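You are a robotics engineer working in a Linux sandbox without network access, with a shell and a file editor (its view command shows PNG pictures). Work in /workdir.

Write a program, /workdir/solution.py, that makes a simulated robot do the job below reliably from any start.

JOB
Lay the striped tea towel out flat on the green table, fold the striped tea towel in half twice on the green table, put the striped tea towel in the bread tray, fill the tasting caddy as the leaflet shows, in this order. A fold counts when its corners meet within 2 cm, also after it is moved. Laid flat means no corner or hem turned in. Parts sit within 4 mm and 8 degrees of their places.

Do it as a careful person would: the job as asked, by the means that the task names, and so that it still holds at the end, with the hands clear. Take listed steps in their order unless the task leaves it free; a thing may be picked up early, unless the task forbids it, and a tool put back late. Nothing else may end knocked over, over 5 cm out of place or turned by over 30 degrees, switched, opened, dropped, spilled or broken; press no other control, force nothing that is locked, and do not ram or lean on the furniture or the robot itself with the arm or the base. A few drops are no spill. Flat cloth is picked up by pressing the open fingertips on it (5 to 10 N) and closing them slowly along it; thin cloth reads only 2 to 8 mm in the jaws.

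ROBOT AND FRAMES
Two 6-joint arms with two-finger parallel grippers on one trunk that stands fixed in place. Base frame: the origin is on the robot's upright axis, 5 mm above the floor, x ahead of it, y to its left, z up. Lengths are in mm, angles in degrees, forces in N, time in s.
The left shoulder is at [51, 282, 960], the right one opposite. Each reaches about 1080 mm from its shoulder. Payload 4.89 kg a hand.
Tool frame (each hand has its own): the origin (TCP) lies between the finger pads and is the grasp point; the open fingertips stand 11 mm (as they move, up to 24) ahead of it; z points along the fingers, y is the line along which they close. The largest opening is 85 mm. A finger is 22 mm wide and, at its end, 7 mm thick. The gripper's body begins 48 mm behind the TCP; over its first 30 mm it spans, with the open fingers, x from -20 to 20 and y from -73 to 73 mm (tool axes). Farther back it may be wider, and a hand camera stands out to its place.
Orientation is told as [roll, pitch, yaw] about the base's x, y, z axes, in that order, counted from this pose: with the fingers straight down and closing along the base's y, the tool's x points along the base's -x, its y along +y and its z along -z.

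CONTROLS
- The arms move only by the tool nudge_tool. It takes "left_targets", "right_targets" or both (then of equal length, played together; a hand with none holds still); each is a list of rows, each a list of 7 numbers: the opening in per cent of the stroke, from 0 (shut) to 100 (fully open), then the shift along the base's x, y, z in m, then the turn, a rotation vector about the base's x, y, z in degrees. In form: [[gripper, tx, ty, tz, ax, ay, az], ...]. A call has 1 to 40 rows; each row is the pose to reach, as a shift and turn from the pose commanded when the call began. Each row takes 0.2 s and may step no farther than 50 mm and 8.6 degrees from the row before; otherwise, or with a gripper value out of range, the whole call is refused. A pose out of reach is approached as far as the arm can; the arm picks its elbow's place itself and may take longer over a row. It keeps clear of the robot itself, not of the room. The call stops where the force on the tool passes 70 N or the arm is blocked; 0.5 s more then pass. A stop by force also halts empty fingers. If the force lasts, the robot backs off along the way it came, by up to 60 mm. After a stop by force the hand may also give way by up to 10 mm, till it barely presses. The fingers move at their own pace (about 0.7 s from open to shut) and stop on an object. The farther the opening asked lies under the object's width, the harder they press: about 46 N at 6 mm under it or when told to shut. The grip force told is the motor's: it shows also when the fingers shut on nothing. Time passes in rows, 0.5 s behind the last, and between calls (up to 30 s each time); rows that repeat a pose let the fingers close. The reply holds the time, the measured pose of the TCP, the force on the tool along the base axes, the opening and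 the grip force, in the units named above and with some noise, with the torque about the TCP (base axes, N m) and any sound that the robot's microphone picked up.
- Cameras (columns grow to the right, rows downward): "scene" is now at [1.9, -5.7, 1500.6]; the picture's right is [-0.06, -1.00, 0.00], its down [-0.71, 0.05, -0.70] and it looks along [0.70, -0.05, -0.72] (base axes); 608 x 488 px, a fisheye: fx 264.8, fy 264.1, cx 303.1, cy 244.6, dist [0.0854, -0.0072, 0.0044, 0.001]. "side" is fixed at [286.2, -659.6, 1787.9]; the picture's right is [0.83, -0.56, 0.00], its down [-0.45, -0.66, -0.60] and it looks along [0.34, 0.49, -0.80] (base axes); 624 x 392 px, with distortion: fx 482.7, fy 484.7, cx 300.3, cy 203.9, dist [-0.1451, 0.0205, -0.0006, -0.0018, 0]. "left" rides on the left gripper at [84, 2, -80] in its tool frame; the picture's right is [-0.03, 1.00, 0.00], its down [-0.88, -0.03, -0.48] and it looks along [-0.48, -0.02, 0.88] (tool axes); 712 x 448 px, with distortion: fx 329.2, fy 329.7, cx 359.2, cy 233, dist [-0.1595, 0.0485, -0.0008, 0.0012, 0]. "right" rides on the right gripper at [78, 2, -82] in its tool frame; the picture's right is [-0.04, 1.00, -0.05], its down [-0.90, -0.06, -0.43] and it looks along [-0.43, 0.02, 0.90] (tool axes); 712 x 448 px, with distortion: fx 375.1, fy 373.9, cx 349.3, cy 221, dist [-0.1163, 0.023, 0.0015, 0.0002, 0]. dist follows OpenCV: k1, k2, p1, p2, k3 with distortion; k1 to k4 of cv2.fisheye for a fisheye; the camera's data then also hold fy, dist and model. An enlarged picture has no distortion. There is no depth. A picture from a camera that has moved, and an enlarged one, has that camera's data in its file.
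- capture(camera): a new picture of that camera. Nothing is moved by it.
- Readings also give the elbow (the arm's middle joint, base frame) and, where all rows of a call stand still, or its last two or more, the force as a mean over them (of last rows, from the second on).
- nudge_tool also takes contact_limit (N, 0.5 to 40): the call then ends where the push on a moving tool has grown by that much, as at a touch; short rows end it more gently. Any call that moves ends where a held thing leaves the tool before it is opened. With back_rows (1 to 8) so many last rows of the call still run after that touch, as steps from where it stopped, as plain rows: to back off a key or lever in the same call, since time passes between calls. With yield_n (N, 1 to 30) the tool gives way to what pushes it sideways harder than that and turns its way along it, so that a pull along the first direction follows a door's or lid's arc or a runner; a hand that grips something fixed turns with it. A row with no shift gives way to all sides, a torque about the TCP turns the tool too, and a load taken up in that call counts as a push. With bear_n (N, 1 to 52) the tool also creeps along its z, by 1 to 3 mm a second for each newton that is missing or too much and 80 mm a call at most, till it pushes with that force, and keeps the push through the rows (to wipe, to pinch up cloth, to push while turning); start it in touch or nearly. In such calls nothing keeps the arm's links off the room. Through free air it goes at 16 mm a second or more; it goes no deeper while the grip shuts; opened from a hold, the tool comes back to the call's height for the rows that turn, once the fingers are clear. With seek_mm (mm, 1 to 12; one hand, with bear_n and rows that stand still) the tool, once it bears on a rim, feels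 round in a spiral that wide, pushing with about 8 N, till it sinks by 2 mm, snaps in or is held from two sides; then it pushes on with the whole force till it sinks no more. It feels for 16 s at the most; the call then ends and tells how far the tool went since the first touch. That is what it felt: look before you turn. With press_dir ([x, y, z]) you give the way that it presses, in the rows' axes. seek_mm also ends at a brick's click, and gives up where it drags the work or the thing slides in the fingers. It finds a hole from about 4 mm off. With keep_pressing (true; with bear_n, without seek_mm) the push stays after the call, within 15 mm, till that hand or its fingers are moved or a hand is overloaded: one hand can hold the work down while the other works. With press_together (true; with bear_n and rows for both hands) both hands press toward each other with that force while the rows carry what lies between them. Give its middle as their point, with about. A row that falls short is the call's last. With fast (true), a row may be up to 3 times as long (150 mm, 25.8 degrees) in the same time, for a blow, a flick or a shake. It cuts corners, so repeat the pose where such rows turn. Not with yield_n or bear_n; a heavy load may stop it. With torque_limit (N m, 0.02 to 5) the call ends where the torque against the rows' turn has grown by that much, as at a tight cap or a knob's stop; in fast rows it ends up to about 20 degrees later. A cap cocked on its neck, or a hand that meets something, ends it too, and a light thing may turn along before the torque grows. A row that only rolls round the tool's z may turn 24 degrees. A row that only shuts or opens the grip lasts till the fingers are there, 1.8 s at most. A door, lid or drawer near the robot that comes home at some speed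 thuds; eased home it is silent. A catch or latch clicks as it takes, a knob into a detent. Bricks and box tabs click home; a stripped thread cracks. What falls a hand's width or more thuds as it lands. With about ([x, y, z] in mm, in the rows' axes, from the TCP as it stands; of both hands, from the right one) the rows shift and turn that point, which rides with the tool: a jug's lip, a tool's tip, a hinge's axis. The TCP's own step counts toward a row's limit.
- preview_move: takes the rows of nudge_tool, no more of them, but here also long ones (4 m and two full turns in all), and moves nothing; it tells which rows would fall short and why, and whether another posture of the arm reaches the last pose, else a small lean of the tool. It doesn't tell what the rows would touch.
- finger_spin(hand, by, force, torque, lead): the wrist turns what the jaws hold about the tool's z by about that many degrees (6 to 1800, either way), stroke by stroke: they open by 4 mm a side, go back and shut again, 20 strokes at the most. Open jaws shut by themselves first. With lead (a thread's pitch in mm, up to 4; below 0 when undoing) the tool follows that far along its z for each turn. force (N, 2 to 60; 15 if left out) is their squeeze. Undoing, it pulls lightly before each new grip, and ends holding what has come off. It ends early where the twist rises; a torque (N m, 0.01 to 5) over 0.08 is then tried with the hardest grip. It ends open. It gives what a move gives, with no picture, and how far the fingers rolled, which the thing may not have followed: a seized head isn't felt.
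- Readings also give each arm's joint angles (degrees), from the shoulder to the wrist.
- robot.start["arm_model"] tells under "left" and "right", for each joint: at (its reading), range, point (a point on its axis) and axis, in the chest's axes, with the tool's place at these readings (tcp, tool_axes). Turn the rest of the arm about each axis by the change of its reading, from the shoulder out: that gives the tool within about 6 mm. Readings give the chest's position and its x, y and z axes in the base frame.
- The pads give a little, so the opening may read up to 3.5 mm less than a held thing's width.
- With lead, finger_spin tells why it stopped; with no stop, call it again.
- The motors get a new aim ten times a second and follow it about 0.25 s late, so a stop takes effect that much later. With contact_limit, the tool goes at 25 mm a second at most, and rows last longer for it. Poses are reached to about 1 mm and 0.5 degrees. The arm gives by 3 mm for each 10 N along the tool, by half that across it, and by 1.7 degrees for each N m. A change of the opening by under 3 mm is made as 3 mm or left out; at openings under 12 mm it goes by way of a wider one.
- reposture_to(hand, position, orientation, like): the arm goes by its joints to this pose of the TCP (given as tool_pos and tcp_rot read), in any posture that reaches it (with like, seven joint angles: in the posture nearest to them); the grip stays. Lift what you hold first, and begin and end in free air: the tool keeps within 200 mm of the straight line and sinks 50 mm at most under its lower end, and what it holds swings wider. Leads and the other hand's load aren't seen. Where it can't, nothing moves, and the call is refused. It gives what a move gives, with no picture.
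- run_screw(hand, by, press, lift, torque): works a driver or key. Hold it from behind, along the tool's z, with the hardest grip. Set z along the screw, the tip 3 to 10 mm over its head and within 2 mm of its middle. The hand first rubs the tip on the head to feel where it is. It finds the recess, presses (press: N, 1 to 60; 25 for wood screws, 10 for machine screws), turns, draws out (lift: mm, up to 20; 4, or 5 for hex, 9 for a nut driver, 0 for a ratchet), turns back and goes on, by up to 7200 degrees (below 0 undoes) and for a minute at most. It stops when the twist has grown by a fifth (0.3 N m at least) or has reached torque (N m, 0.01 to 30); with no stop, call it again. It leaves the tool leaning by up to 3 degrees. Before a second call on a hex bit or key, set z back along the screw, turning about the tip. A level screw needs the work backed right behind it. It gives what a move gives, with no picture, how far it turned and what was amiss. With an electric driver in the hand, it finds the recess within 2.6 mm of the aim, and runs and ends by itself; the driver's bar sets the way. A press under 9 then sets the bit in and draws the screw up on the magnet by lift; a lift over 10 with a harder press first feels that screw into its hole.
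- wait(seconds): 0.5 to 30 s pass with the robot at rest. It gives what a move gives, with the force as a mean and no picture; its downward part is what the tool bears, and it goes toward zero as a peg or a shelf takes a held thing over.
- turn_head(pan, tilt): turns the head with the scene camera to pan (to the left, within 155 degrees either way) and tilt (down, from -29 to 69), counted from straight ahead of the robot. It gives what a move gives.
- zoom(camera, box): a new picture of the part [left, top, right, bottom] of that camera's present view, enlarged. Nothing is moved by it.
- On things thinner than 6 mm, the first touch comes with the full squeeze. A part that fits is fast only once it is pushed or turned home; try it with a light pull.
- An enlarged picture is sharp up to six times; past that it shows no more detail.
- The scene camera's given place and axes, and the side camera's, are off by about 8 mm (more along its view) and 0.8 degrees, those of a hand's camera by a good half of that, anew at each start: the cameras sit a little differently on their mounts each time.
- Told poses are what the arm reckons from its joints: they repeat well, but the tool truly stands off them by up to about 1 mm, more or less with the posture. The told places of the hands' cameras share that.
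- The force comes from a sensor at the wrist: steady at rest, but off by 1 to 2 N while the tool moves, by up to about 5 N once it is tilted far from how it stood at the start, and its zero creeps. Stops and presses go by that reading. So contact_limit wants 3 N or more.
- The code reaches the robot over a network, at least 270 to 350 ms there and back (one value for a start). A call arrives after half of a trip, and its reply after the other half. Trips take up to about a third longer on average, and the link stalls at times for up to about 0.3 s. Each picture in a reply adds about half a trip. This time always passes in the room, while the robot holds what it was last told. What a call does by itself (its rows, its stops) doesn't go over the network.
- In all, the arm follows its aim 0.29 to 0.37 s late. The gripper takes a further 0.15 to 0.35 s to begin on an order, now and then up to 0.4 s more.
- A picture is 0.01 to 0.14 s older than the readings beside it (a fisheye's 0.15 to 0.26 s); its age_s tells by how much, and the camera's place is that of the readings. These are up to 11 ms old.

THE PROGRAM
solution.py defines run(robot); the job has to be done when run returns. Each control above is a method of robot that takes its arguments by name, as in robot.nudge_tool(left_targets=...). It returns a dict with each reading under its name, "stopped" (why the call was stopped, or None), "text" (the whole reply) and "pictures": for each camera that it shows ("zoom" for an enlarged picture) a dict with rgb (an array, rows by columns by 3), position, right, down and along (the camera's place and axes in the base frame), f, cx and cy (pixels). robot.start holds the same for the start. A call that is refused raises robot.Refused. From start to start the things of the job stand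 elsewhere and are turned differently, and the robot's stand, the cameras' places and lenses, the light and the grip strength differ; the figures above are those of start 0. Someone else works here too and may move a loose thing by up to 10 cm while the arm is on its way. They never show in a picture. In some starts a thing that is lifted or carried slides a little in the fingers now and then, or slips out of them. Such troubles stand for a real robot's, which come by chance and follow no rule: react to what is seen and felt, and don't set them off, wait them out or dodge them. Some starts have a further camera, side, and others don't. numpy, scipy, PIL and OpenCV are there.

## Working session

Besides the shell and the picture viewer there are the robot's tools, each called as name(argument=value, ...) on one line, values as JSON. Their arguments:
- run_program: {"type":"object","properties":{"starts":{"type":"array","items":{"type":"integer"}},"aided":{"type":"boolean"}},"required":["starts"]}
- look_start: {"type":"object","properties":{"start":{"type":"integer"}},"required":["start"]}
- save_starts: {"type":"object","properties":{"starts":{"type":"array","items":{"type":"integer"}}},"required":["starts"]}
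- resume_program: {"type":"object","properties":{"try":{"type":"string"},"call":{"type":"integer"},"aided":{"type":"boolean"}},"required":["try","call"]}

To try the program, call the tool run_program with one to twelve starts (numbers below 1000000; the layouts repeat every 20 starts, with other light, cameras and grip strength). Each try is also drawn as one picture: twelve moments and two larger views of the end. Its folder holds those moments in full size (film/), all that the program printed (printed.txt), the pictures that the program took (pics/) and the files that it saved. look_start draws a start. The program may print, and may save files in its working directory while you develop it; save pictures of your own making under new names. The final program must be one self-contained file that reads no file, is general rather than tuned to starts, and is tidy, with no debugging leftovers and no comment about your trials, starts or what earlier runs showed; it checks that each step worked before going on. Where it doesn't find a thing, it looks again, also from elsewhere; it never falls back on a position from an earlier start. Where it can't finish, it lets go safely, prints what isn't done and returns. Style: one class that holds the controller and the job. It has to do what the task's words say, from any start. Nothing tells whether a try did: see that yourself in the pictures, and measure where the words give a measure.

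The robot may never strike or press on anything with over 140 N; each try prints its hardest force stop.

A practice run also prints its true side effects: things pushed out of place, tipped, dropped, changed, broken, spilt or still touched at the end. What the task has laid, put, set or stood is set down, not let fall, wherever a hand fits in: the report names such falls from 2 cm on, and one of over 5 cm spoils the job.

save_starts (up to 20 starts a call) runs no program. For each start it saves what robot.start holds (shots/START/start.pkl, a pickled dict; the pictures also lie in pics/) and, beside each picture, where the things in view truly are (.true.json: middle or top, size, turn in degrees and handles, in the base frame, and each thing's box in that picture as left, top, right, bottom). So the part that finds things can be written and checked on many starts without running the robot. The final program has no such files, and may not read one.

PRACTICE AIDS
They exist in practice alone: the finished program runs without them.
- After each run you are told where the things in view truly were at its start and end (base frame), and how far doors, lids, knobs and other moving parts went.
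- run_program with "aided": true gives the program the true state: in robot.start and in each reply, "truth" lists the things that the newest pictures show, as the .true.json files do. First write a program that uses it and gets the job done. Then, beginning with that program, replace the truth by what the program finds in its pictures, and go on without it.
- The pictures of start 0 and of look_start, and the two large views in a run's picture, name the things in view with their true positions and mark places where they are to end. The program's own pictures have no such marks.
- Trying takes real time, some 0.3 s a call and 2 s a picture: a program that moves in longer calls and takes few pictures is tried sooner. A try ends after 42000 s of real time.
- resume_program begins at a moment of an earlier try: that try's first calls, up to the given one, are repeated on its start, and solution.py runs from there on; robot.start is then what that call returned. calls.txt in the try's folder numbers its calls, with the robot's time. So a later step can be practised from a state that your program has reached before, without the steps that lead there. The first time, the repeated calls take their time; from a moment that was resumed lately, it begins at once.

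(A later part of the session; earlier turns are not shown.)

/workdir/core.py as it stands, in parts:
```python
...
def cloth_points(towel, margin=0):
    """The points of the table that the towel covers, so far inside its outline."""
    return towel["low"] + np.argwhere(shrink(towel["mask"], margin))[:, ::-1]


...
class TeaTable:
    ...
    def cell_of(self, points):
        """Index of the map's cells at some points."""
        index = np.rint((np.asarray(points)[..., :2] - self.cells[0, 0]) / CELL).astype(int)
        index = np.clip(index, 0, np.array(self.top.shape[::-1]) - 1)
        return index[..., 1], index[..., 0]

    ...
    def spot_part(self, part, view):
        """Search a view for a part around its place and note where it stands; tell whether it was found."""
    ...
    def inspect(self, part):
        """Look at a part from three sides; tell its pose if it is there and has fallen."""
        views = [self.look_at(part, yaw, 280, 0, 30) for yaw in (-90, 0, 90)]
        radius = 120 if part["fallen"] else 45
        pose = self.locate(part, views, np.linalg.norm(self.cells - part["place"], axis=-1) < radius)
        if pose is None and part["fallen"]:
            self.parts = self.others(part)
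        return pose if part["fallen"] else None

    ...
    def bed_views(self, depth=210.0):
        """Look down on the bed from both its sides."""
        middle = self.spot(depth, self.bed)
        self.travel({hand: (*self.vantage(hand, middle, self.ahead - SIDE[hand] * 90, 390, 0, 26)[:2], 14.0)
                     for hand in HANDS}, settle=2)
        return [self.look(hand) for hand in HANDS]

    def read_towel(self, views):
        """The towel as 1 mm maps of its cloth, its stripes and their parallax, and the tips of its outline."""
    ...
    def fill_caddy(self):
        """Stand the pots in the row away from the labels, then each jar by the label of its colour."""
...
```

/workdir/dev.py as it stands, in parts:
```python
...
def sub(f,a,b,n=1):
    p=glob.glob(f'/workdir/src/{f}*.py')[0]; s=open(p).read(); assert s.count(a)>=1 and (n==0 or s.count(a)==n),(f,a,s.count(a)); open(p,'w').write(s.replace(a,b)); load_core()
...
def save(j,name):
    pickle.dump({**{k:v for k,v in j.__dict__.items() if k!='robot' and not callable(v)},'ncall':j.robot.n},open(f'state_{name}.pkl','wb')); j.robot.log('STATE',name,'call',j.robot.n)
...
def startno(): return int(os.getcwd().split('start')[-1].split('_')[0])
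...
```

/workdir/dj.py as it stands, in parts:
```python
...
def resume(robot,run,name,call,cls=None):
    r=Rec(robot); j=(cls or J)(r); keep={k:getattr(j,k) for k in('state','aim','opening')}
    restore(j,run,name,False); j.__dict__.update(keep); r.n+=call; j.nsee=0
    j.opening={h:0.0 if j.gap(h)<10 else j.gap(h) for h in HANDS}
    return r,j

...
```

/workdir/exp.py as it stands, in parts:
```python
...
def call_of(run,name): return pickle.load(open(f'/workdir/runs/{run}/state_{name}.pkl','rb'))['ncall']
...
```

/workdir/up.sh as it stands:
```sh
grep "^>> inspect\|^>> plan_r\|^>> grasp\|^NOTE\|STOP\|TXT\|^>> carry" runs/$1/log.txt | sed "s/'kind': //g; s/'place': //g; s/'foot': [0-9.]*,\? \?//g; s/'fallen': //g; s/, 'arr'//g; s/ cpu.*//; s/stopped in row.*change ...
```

```bash
cd /workdir && cat > e.py <<'E'
from dev import *
sub('p','''        radius = 120 if''','''        if part["kind"] == "pot" and any(self.spot_part(part, view) for view in views):
            return None
        radius = 120 if''')
E
python3 e.py; ls runs/059_start80/state* | tail -3;  grep "STATE" runs/059_start80/log.txt | tail -3; grep -n "^#31[0-5]" runs/059_start80/log.txt | cut -c1-220; grep "STATE" runs/059_start74/log.txt | tail -3; grep -n "^#77[6-9]\|^#78[01]" runs/059_start74/log.txt | cut -c1-220; cat src/s_fold.py | sed -n '1,/def see_caddy/p'
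```

```text
runs/059_start80/state_see17.pkl
runs/059_start80/state_see18.pkl
runs/059_start80/state_see19.pkl
STATE see18 call 184
STATE see19 call 192
STATE end call 531
452:#310 nudge_tool t=797.6 real=1946 R[6] [671.5, -328.0, 777.8] [0, -10, 0] F[0.1, -0.3, 0.2] g49.9 {'contact_limit': 6}
453:#311 nudge_tool t=800.4 real=1948 R[3] [671.4, -328.0, 777.8] [0, -10, 0] F[0.0, -0.3, 0.4] g36.0 
454:#312 nudge_tool t=802.8 real=1951 R[11] [733.1, -342.1, 856.8] [0, -10, 21] F[-0.5, 0.1, -1.2] g28.8  STOP stopped in row 7 (right hand): the held thing left the tool; the commanded pose is now the
455:#313 nudge_tool t=804.8 real=1952 R[2] [733.2, -342.1, 856.6] [0, -10, 21] F[-0.3, -0.2, -0.9] g45.0 
456:#314 nudge_tool t=806.5 real=1953 R[3] [732.7, -342.2, 916.3] [0, -10, 21] F[0.7, 0.4, -1.3] g45.0 
458:#315 nudge_tool t=811.4 real=1957 L[19] [837.4, 334.2, 1041.9] [0, 8, -87] F[0.0, 0.7, -0.8] g85.2 R[19] [822.5, -258.7, 1039.7] [0, 8, 83] F[0.7, -0.6, -0.4] g84.9 
STATE see65 call 700
STATE see66 call 708
STATE end call 1135
1232:#776 nudge_tool t=2173.9 real=6586 R[6] [952.4, -150.7, 776.1] [0, -10, 8] F[-0.8, -0.1, 0.5] g48.0 {'contact_limit': 6}
1233:#777 nudge_tool t=2175.9 real=6588 R[3] [952.4, -150.7, 776.2] [0, -10, 8] F[-0.9, -0.1, 0.5] g33.9 
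1234:#778 nudge_tool t=2178.4 real=6592 R[11] [867.9, -134.8, 855.1] [0, -10, 10] F[-0.7, -0.4, 0.2] g26.9  STOP stopped in row 7 (right hand): the held thing left the tool; the commanded pose is now the
1235:#779 nudge_tool t=2180.4 real=6594 R[2] [867.9, -134.7, 854.9] [0, -10, 11] F[-0.7, -0.3, 0.3] g42.9 
1236:#780 nudge_tool t=2181.9 real=6595 R[3] [868.0, -135.0, 915.4] [0, -10, 11] F[-0.9, -0.4, -0.1] g42.9 
1238:#781 nudge_tool t=2186.7 real=6600 L[19] [782.3, 443.9, 1046.3] [0, 8, -78] F[-0.2, 1.5, 1.2] g85.1 R[19] [849.8, -149.9, 1046.5] [0, 8, 92] F[0.0, 0.0, -0.7] g85.1 

    # ------------------------------------------------------------ folding

    def halve(self, towel):
        """Lift the towel by its middle line, so that the halves hang together, and draw them onto the table."""
        corners = self.spread_corners(towel)
        crease = unit(corners[0] + corners[3] - corners[1] - corners[2])
        holds = self.plan_pinch([(hem_point(towel, corners.mean(axis=0), way) - 22 * way, bearing(-way))
                                 for way in (crease, -crease)], strict=3)
        if not holds:
            return
        self.hover(holds)
        if self.bare_cells([self.look("left")], cloth_points(towel, 8)[None, ::20], NAP)[0].mean() > 0.05:
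            return
        lacking = holds
        for attempt in range(3):
            self.pinch(lacking, PINCH + 5 * attempt)
            self.debug("pinched", [self.gap(hand) for hand in HANDS])
            lacking = {hand: holds[hand] for hand in holds if not self.has_cloth(hand) or self.gap(hand) < 0.9}
            if not lacking:
                break
        left, right = holds["left"][:2], holds["right"][:2]
        middle, spin = (left + right) / 2, wrap(self.ahead + 90 - bearing(left - right))
        hang, before, back = dist(corners[0], corners[3]) / 2, self.spot(-45, self.bed), -heading(self.ahead)
        up = [(middle + share * (before - middle), hang + 50, share * spin, 0 * back) for share in np.linspace(0, 1, 5)]
        down = [(self.spot(depth, self.bed), height, spin, lean * back)
                for depth, height, lean in ((40, 45, 16), (hang, 22, 40), (hang + 30, 4, 40))]
        if (len(self.holders()) == 2 and self.carry_line(holds, up[0], speed=80, settle=1) and self.debug("up") is None
                and self.carry_line(holds, *up[1:], (before, 70, spin, 0 * back), speed=110, settle=2)
                and self.carry_line(holds, *down, speed=90, settle=1)):
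            self.let_go(HANDS, 22.0)
        self.put_down()

    def quarter_turn(self, towel, spin):
        """Turn the folded towel, which lies crossways, where it has the most room; tell how it lies then."""
        room = self.room_map(self.relief(self.parts))[0]
        goal = max((self.spot(160, self.bed + aside) for aside in sorted(range(-40, 41, 5), key=abs)),
                   key=lambda place: min(room[self.cell_of(place)], 200))
        for _ in range(3):
            corners = self.corners_of(towel)
            depth, width = side_lengths(corners).mean(axis=1)
            if depth > width:
                break
            angle = bearing(corners[0] + corners[3] - corners[1] - corners[2]) - 90
            spots = np.outer([1, -1], [np.copysign(depth / 2 - 28, spin), 76])
            strokes = [placed(spots, corners.mean(axis=0), angle),
                       *(placed(spots, goal, turned) for turned in np.linspace(angle, self.ahead + spin, 6))]
            self.rub(dict(zip(HANDS, np.swapaxes(strokes, 0, 1))), self.ahead + spin - angle)
            towel = self.see_towel(130.0)
        return towel

    def take_end(self, towel, grips, overhang):
        """Slide the near end of the folded towel over the table's edge and grip all its layers.

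        Each hand grips at a share of that end, counted from the left. Tell where the near and the far
        corners then lie on the table, the left ones first.
        """
        lengths = side_lengths(self.corners_of(towel))[0]
        for attempt in range(7):
            corners = self.on_table(self.corners_of(towel))
            fars = corners[[3, 2]]
            nears = np.array([far + length * unit(near - far) for near, far, length in zip(corners, fars, lengths)])
            near, far = nears.mean(axis=0), fars.mean(axis=0)
            self.debug("ends", nears.ravel(), fars.ravel())
            if max(abs(near[0] + overhang), abs(bearing(far - near))) > 3 + attempt:
                self.slide_towel(self.spot(*(near + far) / 2), self.ahead + bearing(far - near),
                                 self.spot(lengths.mean() / 2 - overhang, self.bed), -bearing(far - near))
            elif self.take_overhang({hand: np.interp(share, [0, 1], nears[:, 1]) for hand, share in grips.items()}):
                self.debug("pinched", [self.gap(hand) for hand in grips])
                return nears, fars
            else:
                self.let_go(grips)
            towel = self.see_towel(130.0)
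        raise Trouble("the folded towel could not be gripped")

    def hem_shift(self, view, left, right):
        """How far beyond its former corners a view shows the left part of the far hem."""
        along = unit(right - left)
        bare = self.bare_cells([view], left + grid((-15, 10), (30, 60)) @ [across(along), along], NAP)[0]
        return max(np.median(np.argmax(bare, axis=1)) - 15, 0)

    def turn_over(self, towel):
        """Take the near end of the once folded towel and lay it, in a slack arc, on the far end."""
        tracks, ends, ahead = {}, {}, heading(self.ahead)
        nears, fars = self.take_end(towel, {"left": 0.12, "right": 0.88}, OVERHANG)
        aside = (fars - nears)[:, 1] @ [0.7, 0.3] + 3
        for hand, near, far in zip(HANDS, nears[:, 0], fars[:, 0]):
            start = self.hold(hand)
            depth, left = self.on_table(start)
            ends[hand] = np.r_[self.spot(far - (depth - near), left + aside), 9, start[3], -EDGE_LEAN * ahead]
            tracks[hand] = [raised(start + share * (ends[hand] - start), rise * (far - near))
                            for share, rise in ((0.15, 0.17), (0.5, 0.35), (0.85, 0.17))]
        self.lead(tracks, speed=70, settle=1)
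        slid = self.hem_shift(self.look("left"), *(self.spot(*far) for far in fars))
        self.debug("aloft", slid)
        self.lead({hand: [end + [*slid * ahead, 0, 0, 0, 0]] for hand, end in ends.items()}, speed=70, settle=1)
        self.debug("down", [self.gap(hand) for hand in HANDS])
        self.let_go(HANDS, 22.0)

    def misfit(self, towel, depth, width):
        """By how much the folded towel's outline is off the size that it has where its edges meet."""
        excess = np.sort(cv2.minAreaRect(outline(towel["mask"]))[1]) - [depth, width]
        self.debug("folded", excess, depth, width)
        return abs(excess).max()

    def fold_twice(self, towel, tolerance):
        """Halve the towel's length, then its width; tell how it lies then, or None if its edges do not meet."""
        length, width = side_lengths(self.spread_corners(towel)).mean(axis=1)
        for _ in range(3):
            self.halve(towel)
            towel = self.draw_clear(self.see_towel(130.0))
            if not self.is_spread(towel, 1.2):
                break
        if self.misfit(towel, length / 2, width) > tolerance:
            return None
        self.turn_over(self.quarter_turn(towel, -90))
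        towel = self.see_towel(130.0)
        return None if self.misfit(towel, width / 2, length / 2) > tolerance else towel

    # ------------------------------------------------------------ into the tray

    def follow_tray(self, view):
        """Find the tray again by its rim, whatever lies in it; tell whether it has moved."""
        signs = np.ones(self.top.shape, np.float32)
        for height in (TRAY_FLOOR, TRAY_HEIGHT):
            image, seen = sample(view, at(self.cells, self.floor + height))
            tint = shades(image) - view["table"]
            signs = np.minimum(signs, seen * (is_wood(tint).astype(np.float32) - is_table(tint)))
        middle, angle, *sides = self.tray
        near, fits = np.linalg.norm(self.cells - middle, axis=-1) < 120, []
        for spin in range(-30, 31, 2):
            shape = np.all(2 * abs(placed(grid((-200, -200), (201, 201), CELL), 0.0, -angle - spin)) < sides, axis=-1)
            match = near * cv2.filter2D(signs, -1, 2.0 * shape - grow(shape, 5) - shrink(shape, 5))
            fits.append((match.max(), spin, self.cells[np.unravel_index(match.argmax(), match.shape)]))
        clarity, spin, place = max(fits)
        self.debug("rim", clarity, spin, place - middle)
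        moved = clarity > 1200 and max(dist(place, middle), 2 * abs(spin)) > 10
        if moved:
            self.tray = (place, angle + spin, *sides)
        return moved

    def put_in_tray(self, towel):
        """Let the folded towel hang beyond the tray and draw it in over the far rim; tell whether it lies inside."""
        nears, fars = self.take_end(self.quarter_turn(towel, 90), {"left": PACKET_GRIP}, OVERHANG + 4)
        self.debug("taken")
        holds, length, way = {"left": self.hold("left")}, (fars - nears)[:, 0].mean(), heading(self.ahead)
        hang, aside, spin = length - OVERHANG, (0.5 - PACKET_GRIP) * dist(*nears), 0.0
        for _ in range(3):
            start = self.hold("left")[:2]
            self.carry_line(holds, (start + 60 * way, 100, spin, EDGE_LEAN * way),
                            (start + 100 * way, hang + 60, spin, 25 * way), speed=80, settle=1)
            for _ in range(3):
                middle, angle, room, _ = self.tray
                spin = wrap(angle - self.ahead, 180)
                way = heading(self.ahead + spin)
                rim = middle + (room / 2 - 5) * way + aside * across(way)
                end = min(room - 50, (room + length) / 2 - 19)
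                self.carry_line(holds, (rim + 45 * way, hang + 60, spin, 25 * way), speed=100, settle=2)
                self.travel({"right": self.vantage("right", middle, self.ahead + 90, 400, -15, 46)}, settle=1)
                if not self.follow_tray(self.look("right")):
                    break
            inward = [(rim - inside * way, height, spin, EDGE_LEAN * way)
                      for inside, height in ((0.25 * hang, 0.8 * hang), (0.7 * hang, 85), (end - 15, 55), (end, 22))]
            kept = (self.has_cloth("left")
                    and self.carry_line(holds, (rim + 45 * way, hang + 4, spin, 25 * way), speed=100, settle=1)
                    and self.carry_line(holds, *inward, speed=70, settle=1))
            if not kept or not self.follow_tray(self.look("right")):
                break
        self.let_go(["left"], 18.0)
        return self.lies_in_tray(length)

    def cloth_by_tray(self):
        """Look down on the tray; tell the map's cells under the largest piece of cloth in or around it."""
        middle = self.tray[0]
        self.swing("left", self.vantage("left", middle, self.outward("left", middle), 400, 12, 12), settle=1)
        view = self.look("left")
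        self.follow_tray(view)
        image, seen = sample(view, at(self.cells, self.floor + TRAY_FLOOR + NAP))
        tint = shades(image) - view["table"]
        near = self.top & ~grow(self.leaflet > 0, 8) & (np.linalg.norm(self.cells - middle, axis=-1) < 330)
        white = seen & near & ~is_wood(tint) & ~is_table(tint)
        return next(iter(blobs(shrink(grow(shrink(white, 2), 7), 5), 300)), np.zeros_like(white))

    def lies_in_tray(self, length):
        """Whether an oblong of cloth of this length shows inside the tray's rim."""
        cloth = self.cloth_by_tray()
        if not cloth.any():
            return False
        width, seen = CELL * np.sort(cv2.minAreaRect(outline(cloth))[1])
        inside = shrink(self.covers(*self.tray), 2)[cloth].mean()
        self.debug("tray", seen - length, width / length, CELL ** 2 * cloth.sum() / (width * seen), inside)
        return abs(seen - length) < 30 and CELL ** 2 * cloth.sum() > 0.5 * length ** 2 and inside > 0.97

    def fetch_back(self):
        """Pinch up the towel if it lies in or around the tray, and lay it on the bed."""
        for attempt in range(3):
            depth = ndimage.distance_transform_edt(self.cloth_by_tray())
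            places = self.cells[depth > 3][np.argsort(-depth[depth > 3])]
            plans = (self.plan_pinch([(place, self.ahead + 60 * attempt)], ["left"]) for place in places[::40][:15])
            holds = next(filter(None, plans), None)
            if not holds:
                return
            self.hover(holds)
            if self.pinch(holds, PINCH + 10):
                self.facing["left"] = holds["left"][3] - self.ahead
                self.lead({"left": [raised(holds["left"], 350)]}, speed=120)
                self.put_down()
                return
            self.let_go(holds)

    # ------------------------------------------------------------ the caddy

    def see_caddy(self):
```

```bash
cd /workdir && cat > solution.py <<'E'
import sys; sys.path.insert(0,"/workdir")
from exp import *
def run(robot):
    run=f'060_start{startno()}'
    r,j=resume(robot,run,'fallen',call_of(run,'fallen'))
    for p in j.parts: p['fallen']=False
    towel=j.read_towel(j.bed_views())
    heap=np.zeros(j.top.shape); heap[j.cell_of(cloth_points(towel,12))]=45
    up=j.stand_up; j.stand_up=lambda: up(heap)
    try: j.fill_caddy()
    finally: save(j,'end'); r.log('NOTE',[(t['name'][:5],t['centre'],t['tilt']) for t in r.truth if 'jar' in t['name'] or 'spoon pot' in t['name']])
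E
```

```text
(no output)
```

resume_program(try="060_start85", call=55, aided=true)

```text
start 85: the program ran to its end; ended at 830 s after 262 calls; force stops 0; side effects: none; picture: runs/065_start85/film.png
truly, at the start (base frame, mm): striped tea towel middle [730.0, -36.0, 765.0], its own corners [[772.0, -72.0, 808.0], [836.0, -70.0, 744.0], [629.0, -57.0, 744.0], [678.0, -13.0, 765.0]], 19% lying open; green table top [875.0, -6.0, 743.0], turned -94.0 degrees; bread tray top [828.0, 199.0, 748.0], turned -120.0 degrees; strawberry jam jar middle [933.0, -146.0, 763.0], turned -164.0 degrees; spoon pot middle [625.0, -157.0, 765.0], turned 139.0 degrees; marmalade jar middle [657.0, -365.0, 763.0], turned 164.0 degrees; spoon pot middle [907.0, -307.0, 765.0], turned 138.0 degrees; blueberry jam jar middle [680.0, -272.0, 763.0], turned -160.0 degrees; spoon pot middle [917.0, -388.0, 765.0], turned 153.0 degrees; bread tray middle [828.0, 199.0, 759.0], turned -120.0 degrees; plain mini bagel middle [625.0, -481.0, 755.0], turned -144.0 degrees; cocoa mini bagel middle [704.0, -509.0, 755.0], turned -69.0 degrees; tasting caddy middle [799.0, -334.0, 753.0], turned -77.0 degrees; green tea mini bagel middle [616.0, -599.0, 755.0], turned 86.0 degrees; dowel middle [798.0, -560.0, 818.0], turned -140.0 degrees
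truly, at the end (base frame, mm): striped tea towel middle [730.0, -38.0, 763.0], its own corners [[771.0, -80.0, 796.0], [860.0, -66.0, 744.0], [629.0, -57.0, 744.0], [677.0, -14.0, 767.0]], 20% lying open; green table top [875.0, -6.0, 743.0], turned -94.0 degrees; bread tray top [828.0, 199.0, 748.0], turned -120.0 degrees; strawberry jam jar middle [763.0, -290.0, 774.0], turned -170.0 degrees; spoon pot middle [837.0, -379.0, 776.0], turned 76.0 degrees; marmalade jar middle [774.0, -340.0, 774.0], turned 83.0 degrees; spoon pot middle [814.0, -277.0, 776.0], turned 140.0 degrees; blueberry jam jar middle [786.0, -391.0, 774.0], turned 64.0 degrees; spoon pot middle [825.0, -328.0, 776.0], turned 117.0 degrees; tasting caddy middle [798.0, -334.0, 753.0], turned -77.0 degrees; dowel middle [798.0, -560.0, 818.0], turned -140.0 degrees; cocoa mini bagel middle [704.0, -509.0, 755.0], turned -69.0 degrees; dowel middle [828.0, -596.0, 818.0], turned -140.0 degrees; plain mini bagel middle [625.0, -481.0, 755.0], turned -144.0 degrees; leaflet middle [1090.0, -265.0, 884.0], turned -94.0 degrees; dowel rest middle [826.0, -593.0, 759.0], turned -50.0 degrees
```

```bash
cd /workdir && sh up.sh 065_start85 230; grep "DBG fill" runs/065_start85/log.txt | tail -1
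```

```text
>> grasp ['right', [906.2, -306.2, 787.8], 33.73] = True
#73 t=180.1 R[11] [813.8, -276.9, 799.0] [0, 0, 2] F[-0.3, 0.2, 1.5] g33.1 {'contact_limit': 5} STOP touch
>> carry_part [{'pot', [813.4, -277.1], False}, [813.4, -277.1], 10.31] = True
>> grasp ['right', [916.9, -387.6, 787.8], 33.73] = True
#87 t=205.5 R[11] [824.4, -327.6, 798.9] [0, 0, -42] F[-0.1, 0.1, 1.1] g33.1 {'contact_limit': 5} STOP touch
>> carry_part [{'pot', [824.3, -327.5], False}, [824.3, -327.5], 10.31] = True
>> inspect [{'pot', [637.6, -193.0], True, }] = [637.6, -193.0, 761.9, -116.3, 2.5]
>> plan ['right', 33.73, [[637.6, -193.0, 777.9]], [[625.0, -175.0, 776.7]]]
>> grasp ['right', [637.6, -193.0, 777.9], 33.73] = True
#120 t=328.1 R[13] [625.3, -174.9, 778.0] [0, 0, 113] F[0.1, -0.4, 1.4] g32.8 {'contact_limit': 5} STOP touch
>> inspect [{'pot', [622.2, -177.0], True, }] = [622.2, -177.0, 762.1, 113.6, 3.4]
>> plan ['right', 33.73, [[617.8, -166.9, 777.1]], [[616.7, -162.5, 777.3]]]
>> grasp ['right', [617.8, -166.9, 777.1], 33.73] = True
#133 t=375.0 R[13] [617.2, -162.5, 777.0] [0, 60, 123] F[0.1, -0.9, 0.4] g33.1 {'contact_limit': 5} STOP touch
>> inspect [{'pot', [626.9, -179.1], False, }] = None
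>> grasp ['right', [627.0, -177.8, 787.8], 33.73] = True
#160 t=438.4 R[11] [836.5, -378.6, 798.7] [0, 0, -46] F[0.5, -0.3, 0.4] g33.1 {'contact_limit': 5} STOP touch
>> carry_part [{'pot', [836.2, -378.3], False}, [836.2, -378.3], 10.31] = True
>> grasp ['right', [930.1, -145.5, 782.5], 33.73] = True
#174 t=465.5 R[11] [759.9, -289.5, 794.2] [0, -10, 2] F[0.1, -0.6, 0.2] g33.1 {'contact_limit': 5} STOP touch
>> carry_part [{'red', [761.6, -289.0], False}, [761.6, -289.0], 10.31] = True
>> carry_part [{'orange', [780.0, -96.6], False}, [773.7, -339.3], 10.31] = False
>> inspect [{'orange', [778.0, -112.1], True}] = [778.0, -112.1, 759.9, -105.5, -18.9]
>> inspect [{'orange', [777.9, -108.8], True}] = [777.9, -108.8, 761.0, 74.6, -8.4]
>> plan ['right', 33.73, [[780.8, -98.2, 774.8]], [[617.4, -163.5, 776.0]]]
>> grasp ['right', [780.8, -98.2, 774.8], 33.73] = True
#210 t=565.4 R[12] [617.9, -163.6, 774.8] [0, 60, 123] F[0.6, -1.2, -0.3] g33.5 {'contact_limit': 5} STOP touch
>> inspect [{'orange', [625.0, -176.7], False}] = None
>> grasp ['right', [622.4, -177.1, 782.1], 33.73] = True
#237 t=630.1 R[11] [771.2, -342.1, 792.9] [0, -18, 47] F[0.0, -0.2, 0.7] g33.5 {'contact_limit': 5} STOP touch
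>> carry_part [{'orange', [773.5, -339.6], False}, [773.5, -339.6], 10.31] = True
>> carry_part [{'purple', [714.3, -330.0], False}, [785.8, -390.1], 10.31] = False
>> inspect [{'purple', [699.4, -318.4], True}] = [699.4, -318.4, 761.4, -58.9, -2.6]
>> inspect [{'purple', [700.2, -318.5], True}] = [700.2, -318.5, 761.3, -60.1, -2.4]
>> plan ['right', 39.73, [[700.2, -318.5, 777.3]], [[625.0, -200.0, 776.6]]]
>> grasp ['right', [700.2, -318.5, 777.3], 39.73] = True
#273 t=723.0 R[13] [625.4, -199.9, 777.3] [0, 0, 21] F[-0.1, -0.1, 0.6] g40.2 {'contact_limit': 5} STOP touch
>> inspect [{'purple', [625.6, -200.9], True}] = [625.6, -200.9, 761.7, -68.2, -9.4]
>> plan ['right', 33.73, [[629.6, -211.0, 775.3]], [[617.9, -188.3, 776.2]]]
>> grasp ['right', [629.6, -211.0, 775.3], 33.73] = True
#286 t=758.3 R[13] [618.4, -188.3, 773.9] [-1, 60, 121] F[0.2, -1.0, -0.5] g33.1 {'contact_limit': 5} STOP touch
>> inspect [{'purple', [626.1, -202.8], False}] = None
>> grasp ['right', [626.6, -202.1, 782.6], 33.73] = True
#313 t=823.3 R[11] [786.0, -390.4, 794.2] [0, 0, -37] F[0.3, -0.1, 0.7] g33.1 {'contact_limit': 5} STOP touch
>> carry_part [{'purple', [785.6, -390.0], False}, [785.6, -390.0], 10.31] = True
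NOTE [('straw', [763.0, -290.0, 774.0], 0), ('spoon', [837.0, -379.0, 776.0], 0), ('marma', [774.0, -340.0, 774.0], 0), ('spoon', [814.0, -277.0, 776.0], 0), ('blueb', [786.0, -391.0, 774.0], 0), ('spoon', [825.0, -328.0, 776.0], 
DBG fill [['pot', 'pot', 'pot', 'red', 'orange', 'purple'], [0.26, 1.08, 0.34, 0.56, 0.55, 0.28]]
```

```bash
cd /workdir && cp -r src src_065 && grep "^TC\|^>> halve\|^>> sweep\|DBG down\|DBG folded\|DBG tray\|DBG taken" runs/059_start79/log.txt | tail -22 | cut -c1-150; ls runs/059_start79/*.png | tail -14; cat folds.py; for n in 055 058 059; do python3 folds.py $n; done | cut -c1-200
```

```text
TC top [[11, 103, 8], [6, -188, 1], [412, -199, 1], [420, 81, 1]] [0.96, 746.0]
TC top [[14, 101, 8], [7, -189, 1], [413, -196, 1], [423, 83, 1]] [0.96, 745.0]
TC top [[321, 94, 1], [317, -194, 20], [-22, -198, -82], [-6, 82, -86]] [0.8, 754.0]
TC top [[417, 94, 1], [413, -194, 20], [9, -199, 5], [7, 84, 2]] [0.97, 754.0]
TC top [[406, 97, 1], [406, -193, 20], [2, -200, 5], [-5, 83, 3]] [0.97, 754.0]
TC pinched [[390, 96, 1], [389, -194, 20], [20, -201, 6], [15, 83, 3]]
>> halve [{'low': [491.3, -348.6], 'mask': 'arr', 'red': 'arr', 'parallax': 'arr', 'views': ['view', 'view'], 'tips': [{'point': [580.5, -165.2], 'inw
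TC top [[47, 92, 4], [48, -200, 1], [48, -197, 8], [47, 84, 6]] [0.51, 750.0]
DBG folded [[2.8, 9.6], 207.23, 290.38]
TC top [[308, 55, 4], [14, 54, 1], [17, 55, 8], [300, 55, 6]] [0.51, 750.0]
TC top [[269, 48, 4], [-22, 48, -7], [-20, 50, 5], [261, 49, 6]] [0.5, 748.0]
TC pinched [[267, 49, 4], [-20, 47, 24], [-17, 48, 23], [259, 50, 6]]
TC aloft [[271, 49, 4], [217, 50, 82], [217, 51, 78], [262, 50, 6]]
DBG down [[2.4, 2.4]]
TC down [[276, 49, 2], [256, 52, 33], [256, 53, 29], [270, 49, 3]]
TC top [[276, 48, 3], [271, 47, 25], [275, 53, 7], [270, 49, 5]] [0.25, 762.0]
DBG folded [[5.8, 4.8], 145.19, 207.23]
TC top [[62, 26, 3], [63, 21, 25], [58, 26, 6], [61, 20, 5]] [0.25, 762.0]
TC top [[-21, 21, -2], [-22, 15, 23], [-25, 20, 1], [-22, 15, -1]] [0.25, 758.0]
TC pinched [[-17, 21, 17], [-10, 17, 37], [-19, 23, 27], [-18, 15, 21]]
DBG taken []
DBG tray [0.72, 0.66, 0.96, 1.0]
runs/059_start79/see29_top.png
runs/059_start79/see30_top.png
runs/059_start79/see31_top.png
runs/059_start79/see32_pinched.png
runs/059_start79/see33_top.png
runs/059_start79/see34_top.png
runs/059_start79/see35_top.png
runs/059_start79/see36_pinched.png
runs/059_start79/see37_aloft.png
runs/059_start79/see38_down.png
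runs/059_start79/see39_top.png
runs/059_start79/see40_top.png
runs/059_start79/see41_top.png
runs/059_start79/see42_pinched.png
import sys,glob,numpy as np,itertools
for d in sorted(sum((glob.glob('runs/'+a+'*') for a in sys.argv[1:]),[])):
    out=[];tc=None;pin=before=''
    for l in open(d+'/log.txt'):
        if ' TRUE ' in l: C=np.array(eval(l.split('TRUE')[1].split('open')[0])); o=l.split('open')[1].split()[0]
        if l.startswith('TC top'): tc=np.array(eval(l[7:].split(']]')[0]+']]'))
        if l.startswith('DBG pinched'): pin=l[12:].strip(); before=o
        if l.startswith(('DBG folded','DBG tray','END')):
            D=lambda a,b:round(np.linalg.norm(C[a]-C[b]))
            s=f"{l.split()[1]} {before+' '+pin if 'fold' in l else ''} open {o} 03:{D(0,3)} 12:{D(1,2)} 01:{D(0,1)} 23:{D(2,3)} 02:{D(0,2)} 13:{D(1,3)} {l[11:].split(']')[0] if 'fold' in l else ''}"
            if 'fold' in l and D(0,1)<100:
                top=[1,2] if near in(1,2) else [0,3]; s+=f" top-bottom {(2*tc[top].mean(0)-2*tc.mean(0)).round().tolist()}"
            out.append(s)
        if l.startswith('DBG down'): near=tc[:,0].argmin()
    print(d[5:]); print('  '+'\n  '.join(out))
055_start55
  folded 0.99 [[2.1, 2.1]] open 0.5 03:1 12:6 01:293 23:293 02:293 13:293 [[-0.3, 0.5, 0.5, 3.5
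  folded 0.48 [[2.3, 2.3]] open 0.26 03:5 12:3 01:9 23:15 02:12 13:13 [[-1.1, 0.9, 2.1, 0.5 top-bottom [-4.0, -4.0, 11.0]
  tray  open 0.26 03:5 12:4 01:6 23:8 02:9 13:7 
  done  open 0.26 03:5 12:4 01:6 23:8 02:9 13:7 
055_start56
  folded 0.97 [[1.9, 1.9]] open 0.5 03:10 12:13 01:282 23:293 02:283 13:291 [[-2.8, 0.1, 3.3, 7.0
  folded 0.48 [[2.3, 1.9]] open 0.25 03:4 12:4 01:8 23:13 02:10 13:10 [[-0.7, 0.9, -1.4, -0.4 top-bottom [0.0, 2.0, 10.0]
  tray  open 0.25 03:4 12:3 01:11 23:11 02:10 13:10 
  done  open 0.25 03:4 12:3 01:11 23:11 02:10 13:10 
055_start57
  folded 0.98 [[2.0, 2.0]] open 0.51 03:16 12:43 01:283 23:292 02:308 13:267 [[2.1, 9.2, 12.7, -0.9
  folded 0.48 [[2.4, 2.4]] open 0.24 03:16 12:35 01:18 23:44 02:43 13:14 [[-6.5, 0.5, -2.3, 17.3 top-bottom [1.0, -23.0, 14.0]
  tray  open 0.26 03:19 12:35 01:14 23:43 02:36 13:16 
  done  open 0.26 03:19 12:35 01:14 23:43 02:36 13:16 
055_start58
  done  open 0.83 03:395 12:293 01:260 23:270 02:474 13:376 
055_start59
  done  open 0.82 03:366 12:339 01:212 23:278 02:443 13:410 
055_start60
  folded 0.98 [[2.7, 1.9]] open 0.5 03:3 12:9 01:288 23:294 02:296 13:286 [[1.2, 1.1, 0.1, 3.6
  folded 0.5 [[2.4, 2.4]] open 0.27 03:3 12:5 01:15 23:14 02:13 13:17 [[2.2, 3.6, 0.5, 6.9 top-bottom [0.0, -10.0, 10.0]
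  tray  open 0.26 03:3 12:9 01:16 23:11 02:10 13:16 
  done  open 0.26 03:3 12:9 01:16 23:11 02:10 13:16 
058_start61
  folded 0.92 [[2.5, 2.0]] open 0.48 03:11 12:9 01:283 23:282 02:290 13:275 [[9.2, 11.0
  folded 0.48 [[2.5, 2.5]] open 0.25 03:12 12:6 01:7 23:14 02:8 13:16 [[7.9, 5.5 top-bottom [2.0, -0.0, 10.0]
  tray  open 0.25 03:9 12:6 01:8 23:16 02:9 13:15 
  done  open 0.25 03:9 12:6 01:8 23:16 02:9 13:15 
058_start62
  folded 0.97 [[2.4, 6.0]] open 0.49 03:6 12:9 01:289 23:289 02:289 13:289 [[5.4, 7.4
  folded 0.5 [[2.8, 2.4]] open 0.26 03:12 12:9 01:19 23:14 02:18 13:10 [[3.8, 6.5 top-bottom [-10.0, 4.0, 8.0]
  tray  open 0.25 03:12 12:6 01:18 23:14 02:19 13:10 
  done  open 0.25 03:12 12:6 01:18 23:14 02:19 13:10 
058_start63
  folded 0.97 [[2.9, 2.4]] open 0.51 03:6 12:6 01:289 23:292 02:295 13:286 [[6.5, 10.3
  folded 0.49 [[2.9, 2.9]] open 0.26 03:5 12:9 01:16 23:3 02:8 13:11 [[7.5, 4.7 top-bottom [-7.0, -4.0, 4.0]
  tray  open 0.26 03:3 12:8 01:14 23:4 02:6 13:12 
  done  open 0.26 03:3 12:8 01:14 23:4 02:6 13:12 
058_start64
  folded 0.98 [[2.8, 7.1]] open 0.51 03:7 12:18 01:289 23:272 02:279 13:281 [[2.4, 9.1
  folded 0.5 [[10.8, 2.8]] open 0.26 03:2 12:20 01:27 23:22 02:24 13:25 [[9.3, 2.3 top-bottom [-22.0, 4.0, 2.0]
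  tray  open 0.26 03:4 12:15 01:26 23:17 02:20 13:23 
  done  open 0.26 03:4 12:15 01:26 23:17 02:20 13:23 
058_start65
  folded 0.96 [[2.1, 2.1]] open 0.5 03:2 12:4 01:286 23:287 02:288 13:285 [[9.0, 4.3
  folded 0.48 [[2.3, 2.3]] open 0.25 03:2 12:1 01:18 23:18 02:18 13:17 [[2.9, 11.7 top-bottom [-12.0, 12.0, -3.0]
  tray  open 0.26 03:4 12:3 01:21 23:21 02:22 13:19 
  done  open 0.26 03:4 12:3 01:21 23:21 02:22 13:19 
058_start66
  folded 0.95 [[2.5, 2.1]] open 0.5 03:14 12:5 01:292 23:281 02:291 13:282 [[8.9, 5.6
  folded 0.49 [[2.5, 2.5]] open 0.25 03:10 12:5 01:4 23:11 02:7 13:13 [[3.8, 5.9 top-bottom [4.0, 2.0, 6.0]
  tray  open 0.26 03:8 12:6 01:4 23:9 02:6 13:10 
  done  open 0.26 03:8 12:6 01:4 23:9 02:6 13:10 
058_start67
  folded 0.93 [[2.4, 1.9]] open 0.5 03:31 12:12 01:284 23:290 02:295 13:278 [[14.6, 14.2
  folded 0.96 [[1.9, 1.9]] open 0.49 03:9 12:30 01:282 23:291 02:282 13:291 [[4.7, 7.9
  folded 0.5 [[2.4, 2.4]] open 0.25 03:4 12:27 01:33 23:21 02:20 13:31 [[7.6, 7.0 top-bottom [-16.0, 17.0, 2.0]
  tray  open 0.26 03:2 12:26 01:34 23:23 02:22 13:34 
  done  open 0.26 03:2 12:26 01:34 23:23 02:22 13:34 
058_start68
  folded 0.92 [[3.2, 2.1]] open 0.49 03:11 12:21 01:278 23:294 02:283 13:289 [[10.4, 12.2
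  folded 0.94 [[2.1, 2.1]] open 0.51 03:5 12:20 01:288 23:290 02:293 13:285 [[9.5, 10.9
  folded 0.48 [[2.5, 2.5]] open 0.25 03:10 12:3 01:11 23:14 02:13 13:12 [[5.5, 9.1 top-bottom [-6.0, -8.0, 4.0]
  tray  open 0.25 03:10 12:5 01:9 23:14 02:10 13:12 
  done  open 0.25 03:10 12:5 01:9 23:14 02:10 13:12 
058_start69
  done  open 0.53 03:246 12:293 01:11 23:98 02:295 13:240 
058_start70
  folded 0.98 [[4.0, 5.1]] open 0.5 03:4 12:6 01:295 23:292 02:295 13:292 [[8.1, 9.5
  folded 0.5 [[2.5, 2.5]] open 0.25 03:4 12:8 01:21 23:10 02:13 13:17 [[8.1, 2.9 top-bottom [-12.0, -1.0, 8.0]
  tray  open 0.24 03:2 12:11 01:20 23:9 02:10 13:18 
  done  open 0.24 03:2 12:11 01:20 23:9 02:10 13:18 
059_start71
  folded 0.98 [[4.0, 6.5]] open 0.5 03:4 12:2 01:290 23:288 02:289 13:289 [[4.2, 4.3
  folded 0.5 [[2.8, 2.8]] open 0.26 03:3 12:6 01:7 23:5 02:3 13:9 [[6.7, 3.4 top-bottom [4.0, -2.0, 4.0]
  tray  open 0.26 03:4 12:6 01:7 23:5 02:4 13:8 
  done  open 0.26 03:4 12:6 01:7 23:5 02:4 13:8 
059_start72
  folded 0.97 [[1.9, 2.5]] open 0.51 03:5 12:11 01:281 23:292 02:291 13:282 [[3.1, 5.2
  folded 0.5 [[2.5, 2.5]] open 0.26 03:3 12:10 01:13 23:16 02:14 13:13 [[9.8, 2.4 top-bottom [-5.0, -4.0, 12.0]
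  tray  open 0.26 03:4 12:11 01:13 23:13 02:10 13:14 
  done  open 0.26 03:4 12:11 01:13 23:13 02:10 13:14 
059_start73
  folded 0.97 [[1.9, 1.9]] open 0.5 03:8 12:5 01:294 23:290 02:297 13:287 [[7.6, 13.1
  folded 0.94 [[1.9, 2.4]] open 0.5 03:2 12:14 01:290 23:290 02:289 13:291 [[14.5, 10.0
  folded 0.98 [[2.9, 1.9]] open 0.5 03:5 12:7 01:295 23:289 02:293 13:291 [[8.4, 8.1
  folded 0.48 [[2.4, 2.4]] open 0.26 03:3 12:5 01:8 23:5 02:5 13:8 [[5.1, 6.0 top-bottom [3.0, -3.0, 4.0]
  tray  open 0.25 03:4 12:4 01:7 23:5 02:3 13:6 
  done  open 0.25 03:4 12:4 01:7 23:5 02:3 13:6 
059_start74
  folded 0.94 [[6.1, 2.9]] open 0.51 03:34 12:12 01:294 23:288 02:282 13:300 [[18.8, 18.1
  folded 0.91 [[2.4, 7.2]] open 0.49 03:14 12:8 01:292 23:284 02:292 13:283 [[11.9, 14.4
  folded 0.99 [[2.9, 7.2]] open 0.5 03:4 12:9 01:290 23:295 02:299 13:286 [[5.2, 9.5
  folded 0.49 [[2.9, 2.9]] open 0.27 03:5 12:6 01:10 23:17 02:14 13:12 [[7.9, 2.9 top-bottom [3.0, -2.0, 12.0]
  tray  open 0.25 03:3 12:4 01:9 23:14 02:12 13:11 
  done  open 0.25 03:3 12:4 01:9 23:14 02:12 13:11 
059_start75
  folded 0.98 [[2.0, 2.4]] open 0.5 03:6 12:4 01:294 23:291 02:297 13:289 [[5.6, 9.1
  folded 0.5 [[2.4, 2.0]] open 0.26 03:4 12:4 01:12 23:9 02:12 13:10 [[5.0, 6.8 top-bottom [-3.0, -2.0, 10.0]
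  tray  open 0.24 03:4 12:4 01:8 23:6 02:9 13:6 
  done  open 0.24 03:4 12:4 01:8 23:6 02:9 13:6 
059_start76
  folded 0.97 [[2.2, 2.9]] open 0.5 03:5 12:3 01:285 23:290 02:286 13:289 [[5.4, 4.7
  folded 0.51 [[2.5, 2.5]] open 0.25 03:6 12:2 01:7 23:8 02:6 13:10 [[7.1, 4.1 top-bottom [4.0, -2.0, 6.0]
  tray  open 0.26 03:5 12:1 01:8 23:7 02:7 13:9 
  done  open 0.26 03:5 12:1 01:8 23:7 02:7 13:9 
059_start77
  folded 0.97 [[2.0, 2.3]] open 0.51 03:6 12:4 01:292 23:288 02:294 13:286 [[5.5, 8.2
  folded 0.5 [[2.3, 2.3]] open 0.26 03:6 12:5 01:9 23:10 02:9 13:12 [[6.6, 5.7 top-bottom [1.0, -4.0, 8.0]
  tray  open 0.26 03:5 12:4 01:11 23:11 02:11 13:13 
  done  open 0.26 03:5 12:4 01:11 23:11 02:11 13:13 
059_start78
  folded 0.98 [[2.9, 2.9]] open 0.51 03:4 12:7 01:289 23:293 02:296 13:286 [[5.3, 4.9
  folded 0.49 [[2.4, 2.0]] open 0.26 03:5 12:7 01:17 23:8 02:12 13:14 [[3.6, 6.3 top-bottom [8.0, -3.0, 9.0]
  tray  open 0.25 03:3 12:6 01:14 23:7 02:9 13:12 
  done  open 0.25 03:3 12:6 01:14 23:7 02:9 13:12 
059_start79
  folded 0.94 [[2.7, 2.0]] open 0.48 03:2 12:27 01:283 23:287 02:288 13:282 [[7.9, 12.9
  folded 0.97 [[2.0, 2.0]] open 0.51 03:8 12:8 01:292 23:281 02:289 13:284 [[2.8, 9.6
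  folded 0.5 [[2.4, 2.4]] open 0.25 03:6 12:19 01:23 23:7 02:6 13:20 [[5.8, 4.8 top-bottom [0.0, 2.0, 12.0]
  tray  open 0.26 03:5 12:21 01:24 23:6 02:5 13:21 
  done  open 0.26 03:5 12:21 01:24 23:6 02:5 13:21 
059_start80
  folded 0.98 [[2.8, 2.8]] open 0.5 03:4 12:9 01:287 23:294 02:294 13:287 [[7.7, 9.0
  folded 0.5 [[2.8, 2.8]] open 0.26 03:4 12:6 01:9 23:12 02:9 13:11 [[7.3, 4.6 top-bottom [8.0, -4.0, 4.0]
  tray  open 0.26 03:4 12:4 01:10 23:11 02:8 13:11 
  done  open 0.26 03:4 12:4 01:10 23:11 02:8 13:11 
059_start87
  folded 0.98 [[2.3, 2.3]] open 0.49 03:2 12:3 01:289 23:291 02:292 13:288 [[3.3, 6.0
  folded 0.5 [[2.3, 2.3]] open 0.26 03:3 12:4 01:12 23:17 02:15 13:15 [[7.0, 4.6 top-bottom [-1.0, -4.0, 14.0]
  tray  open 0.26 03:4 12:3 01:10 23:12 02:10 13:11 
  done  open 0.26 03:4 12:3 01:10 23:12 02:10 13:11 
059_start89
  folded 0.96 [[2.1, 2.1]] open 0.52 03:2 12:16 01:284 23:291 02:291 13:284 [[5.3, 7.9
  folded 0.51 [[2.4, 2.4]] open 0.25 03:11 12:7 01:9 23:15 02:6 13:11 [[7.0, 6.1 top-bottom [-2.0, 5.0, 7.0]
  tray  open 0.26 03:10 12:7 01:8 23:14 02:7 13:10 
  done  open 0.26 03:10 12:7 01:8 23:14 02:7 13:10 
```

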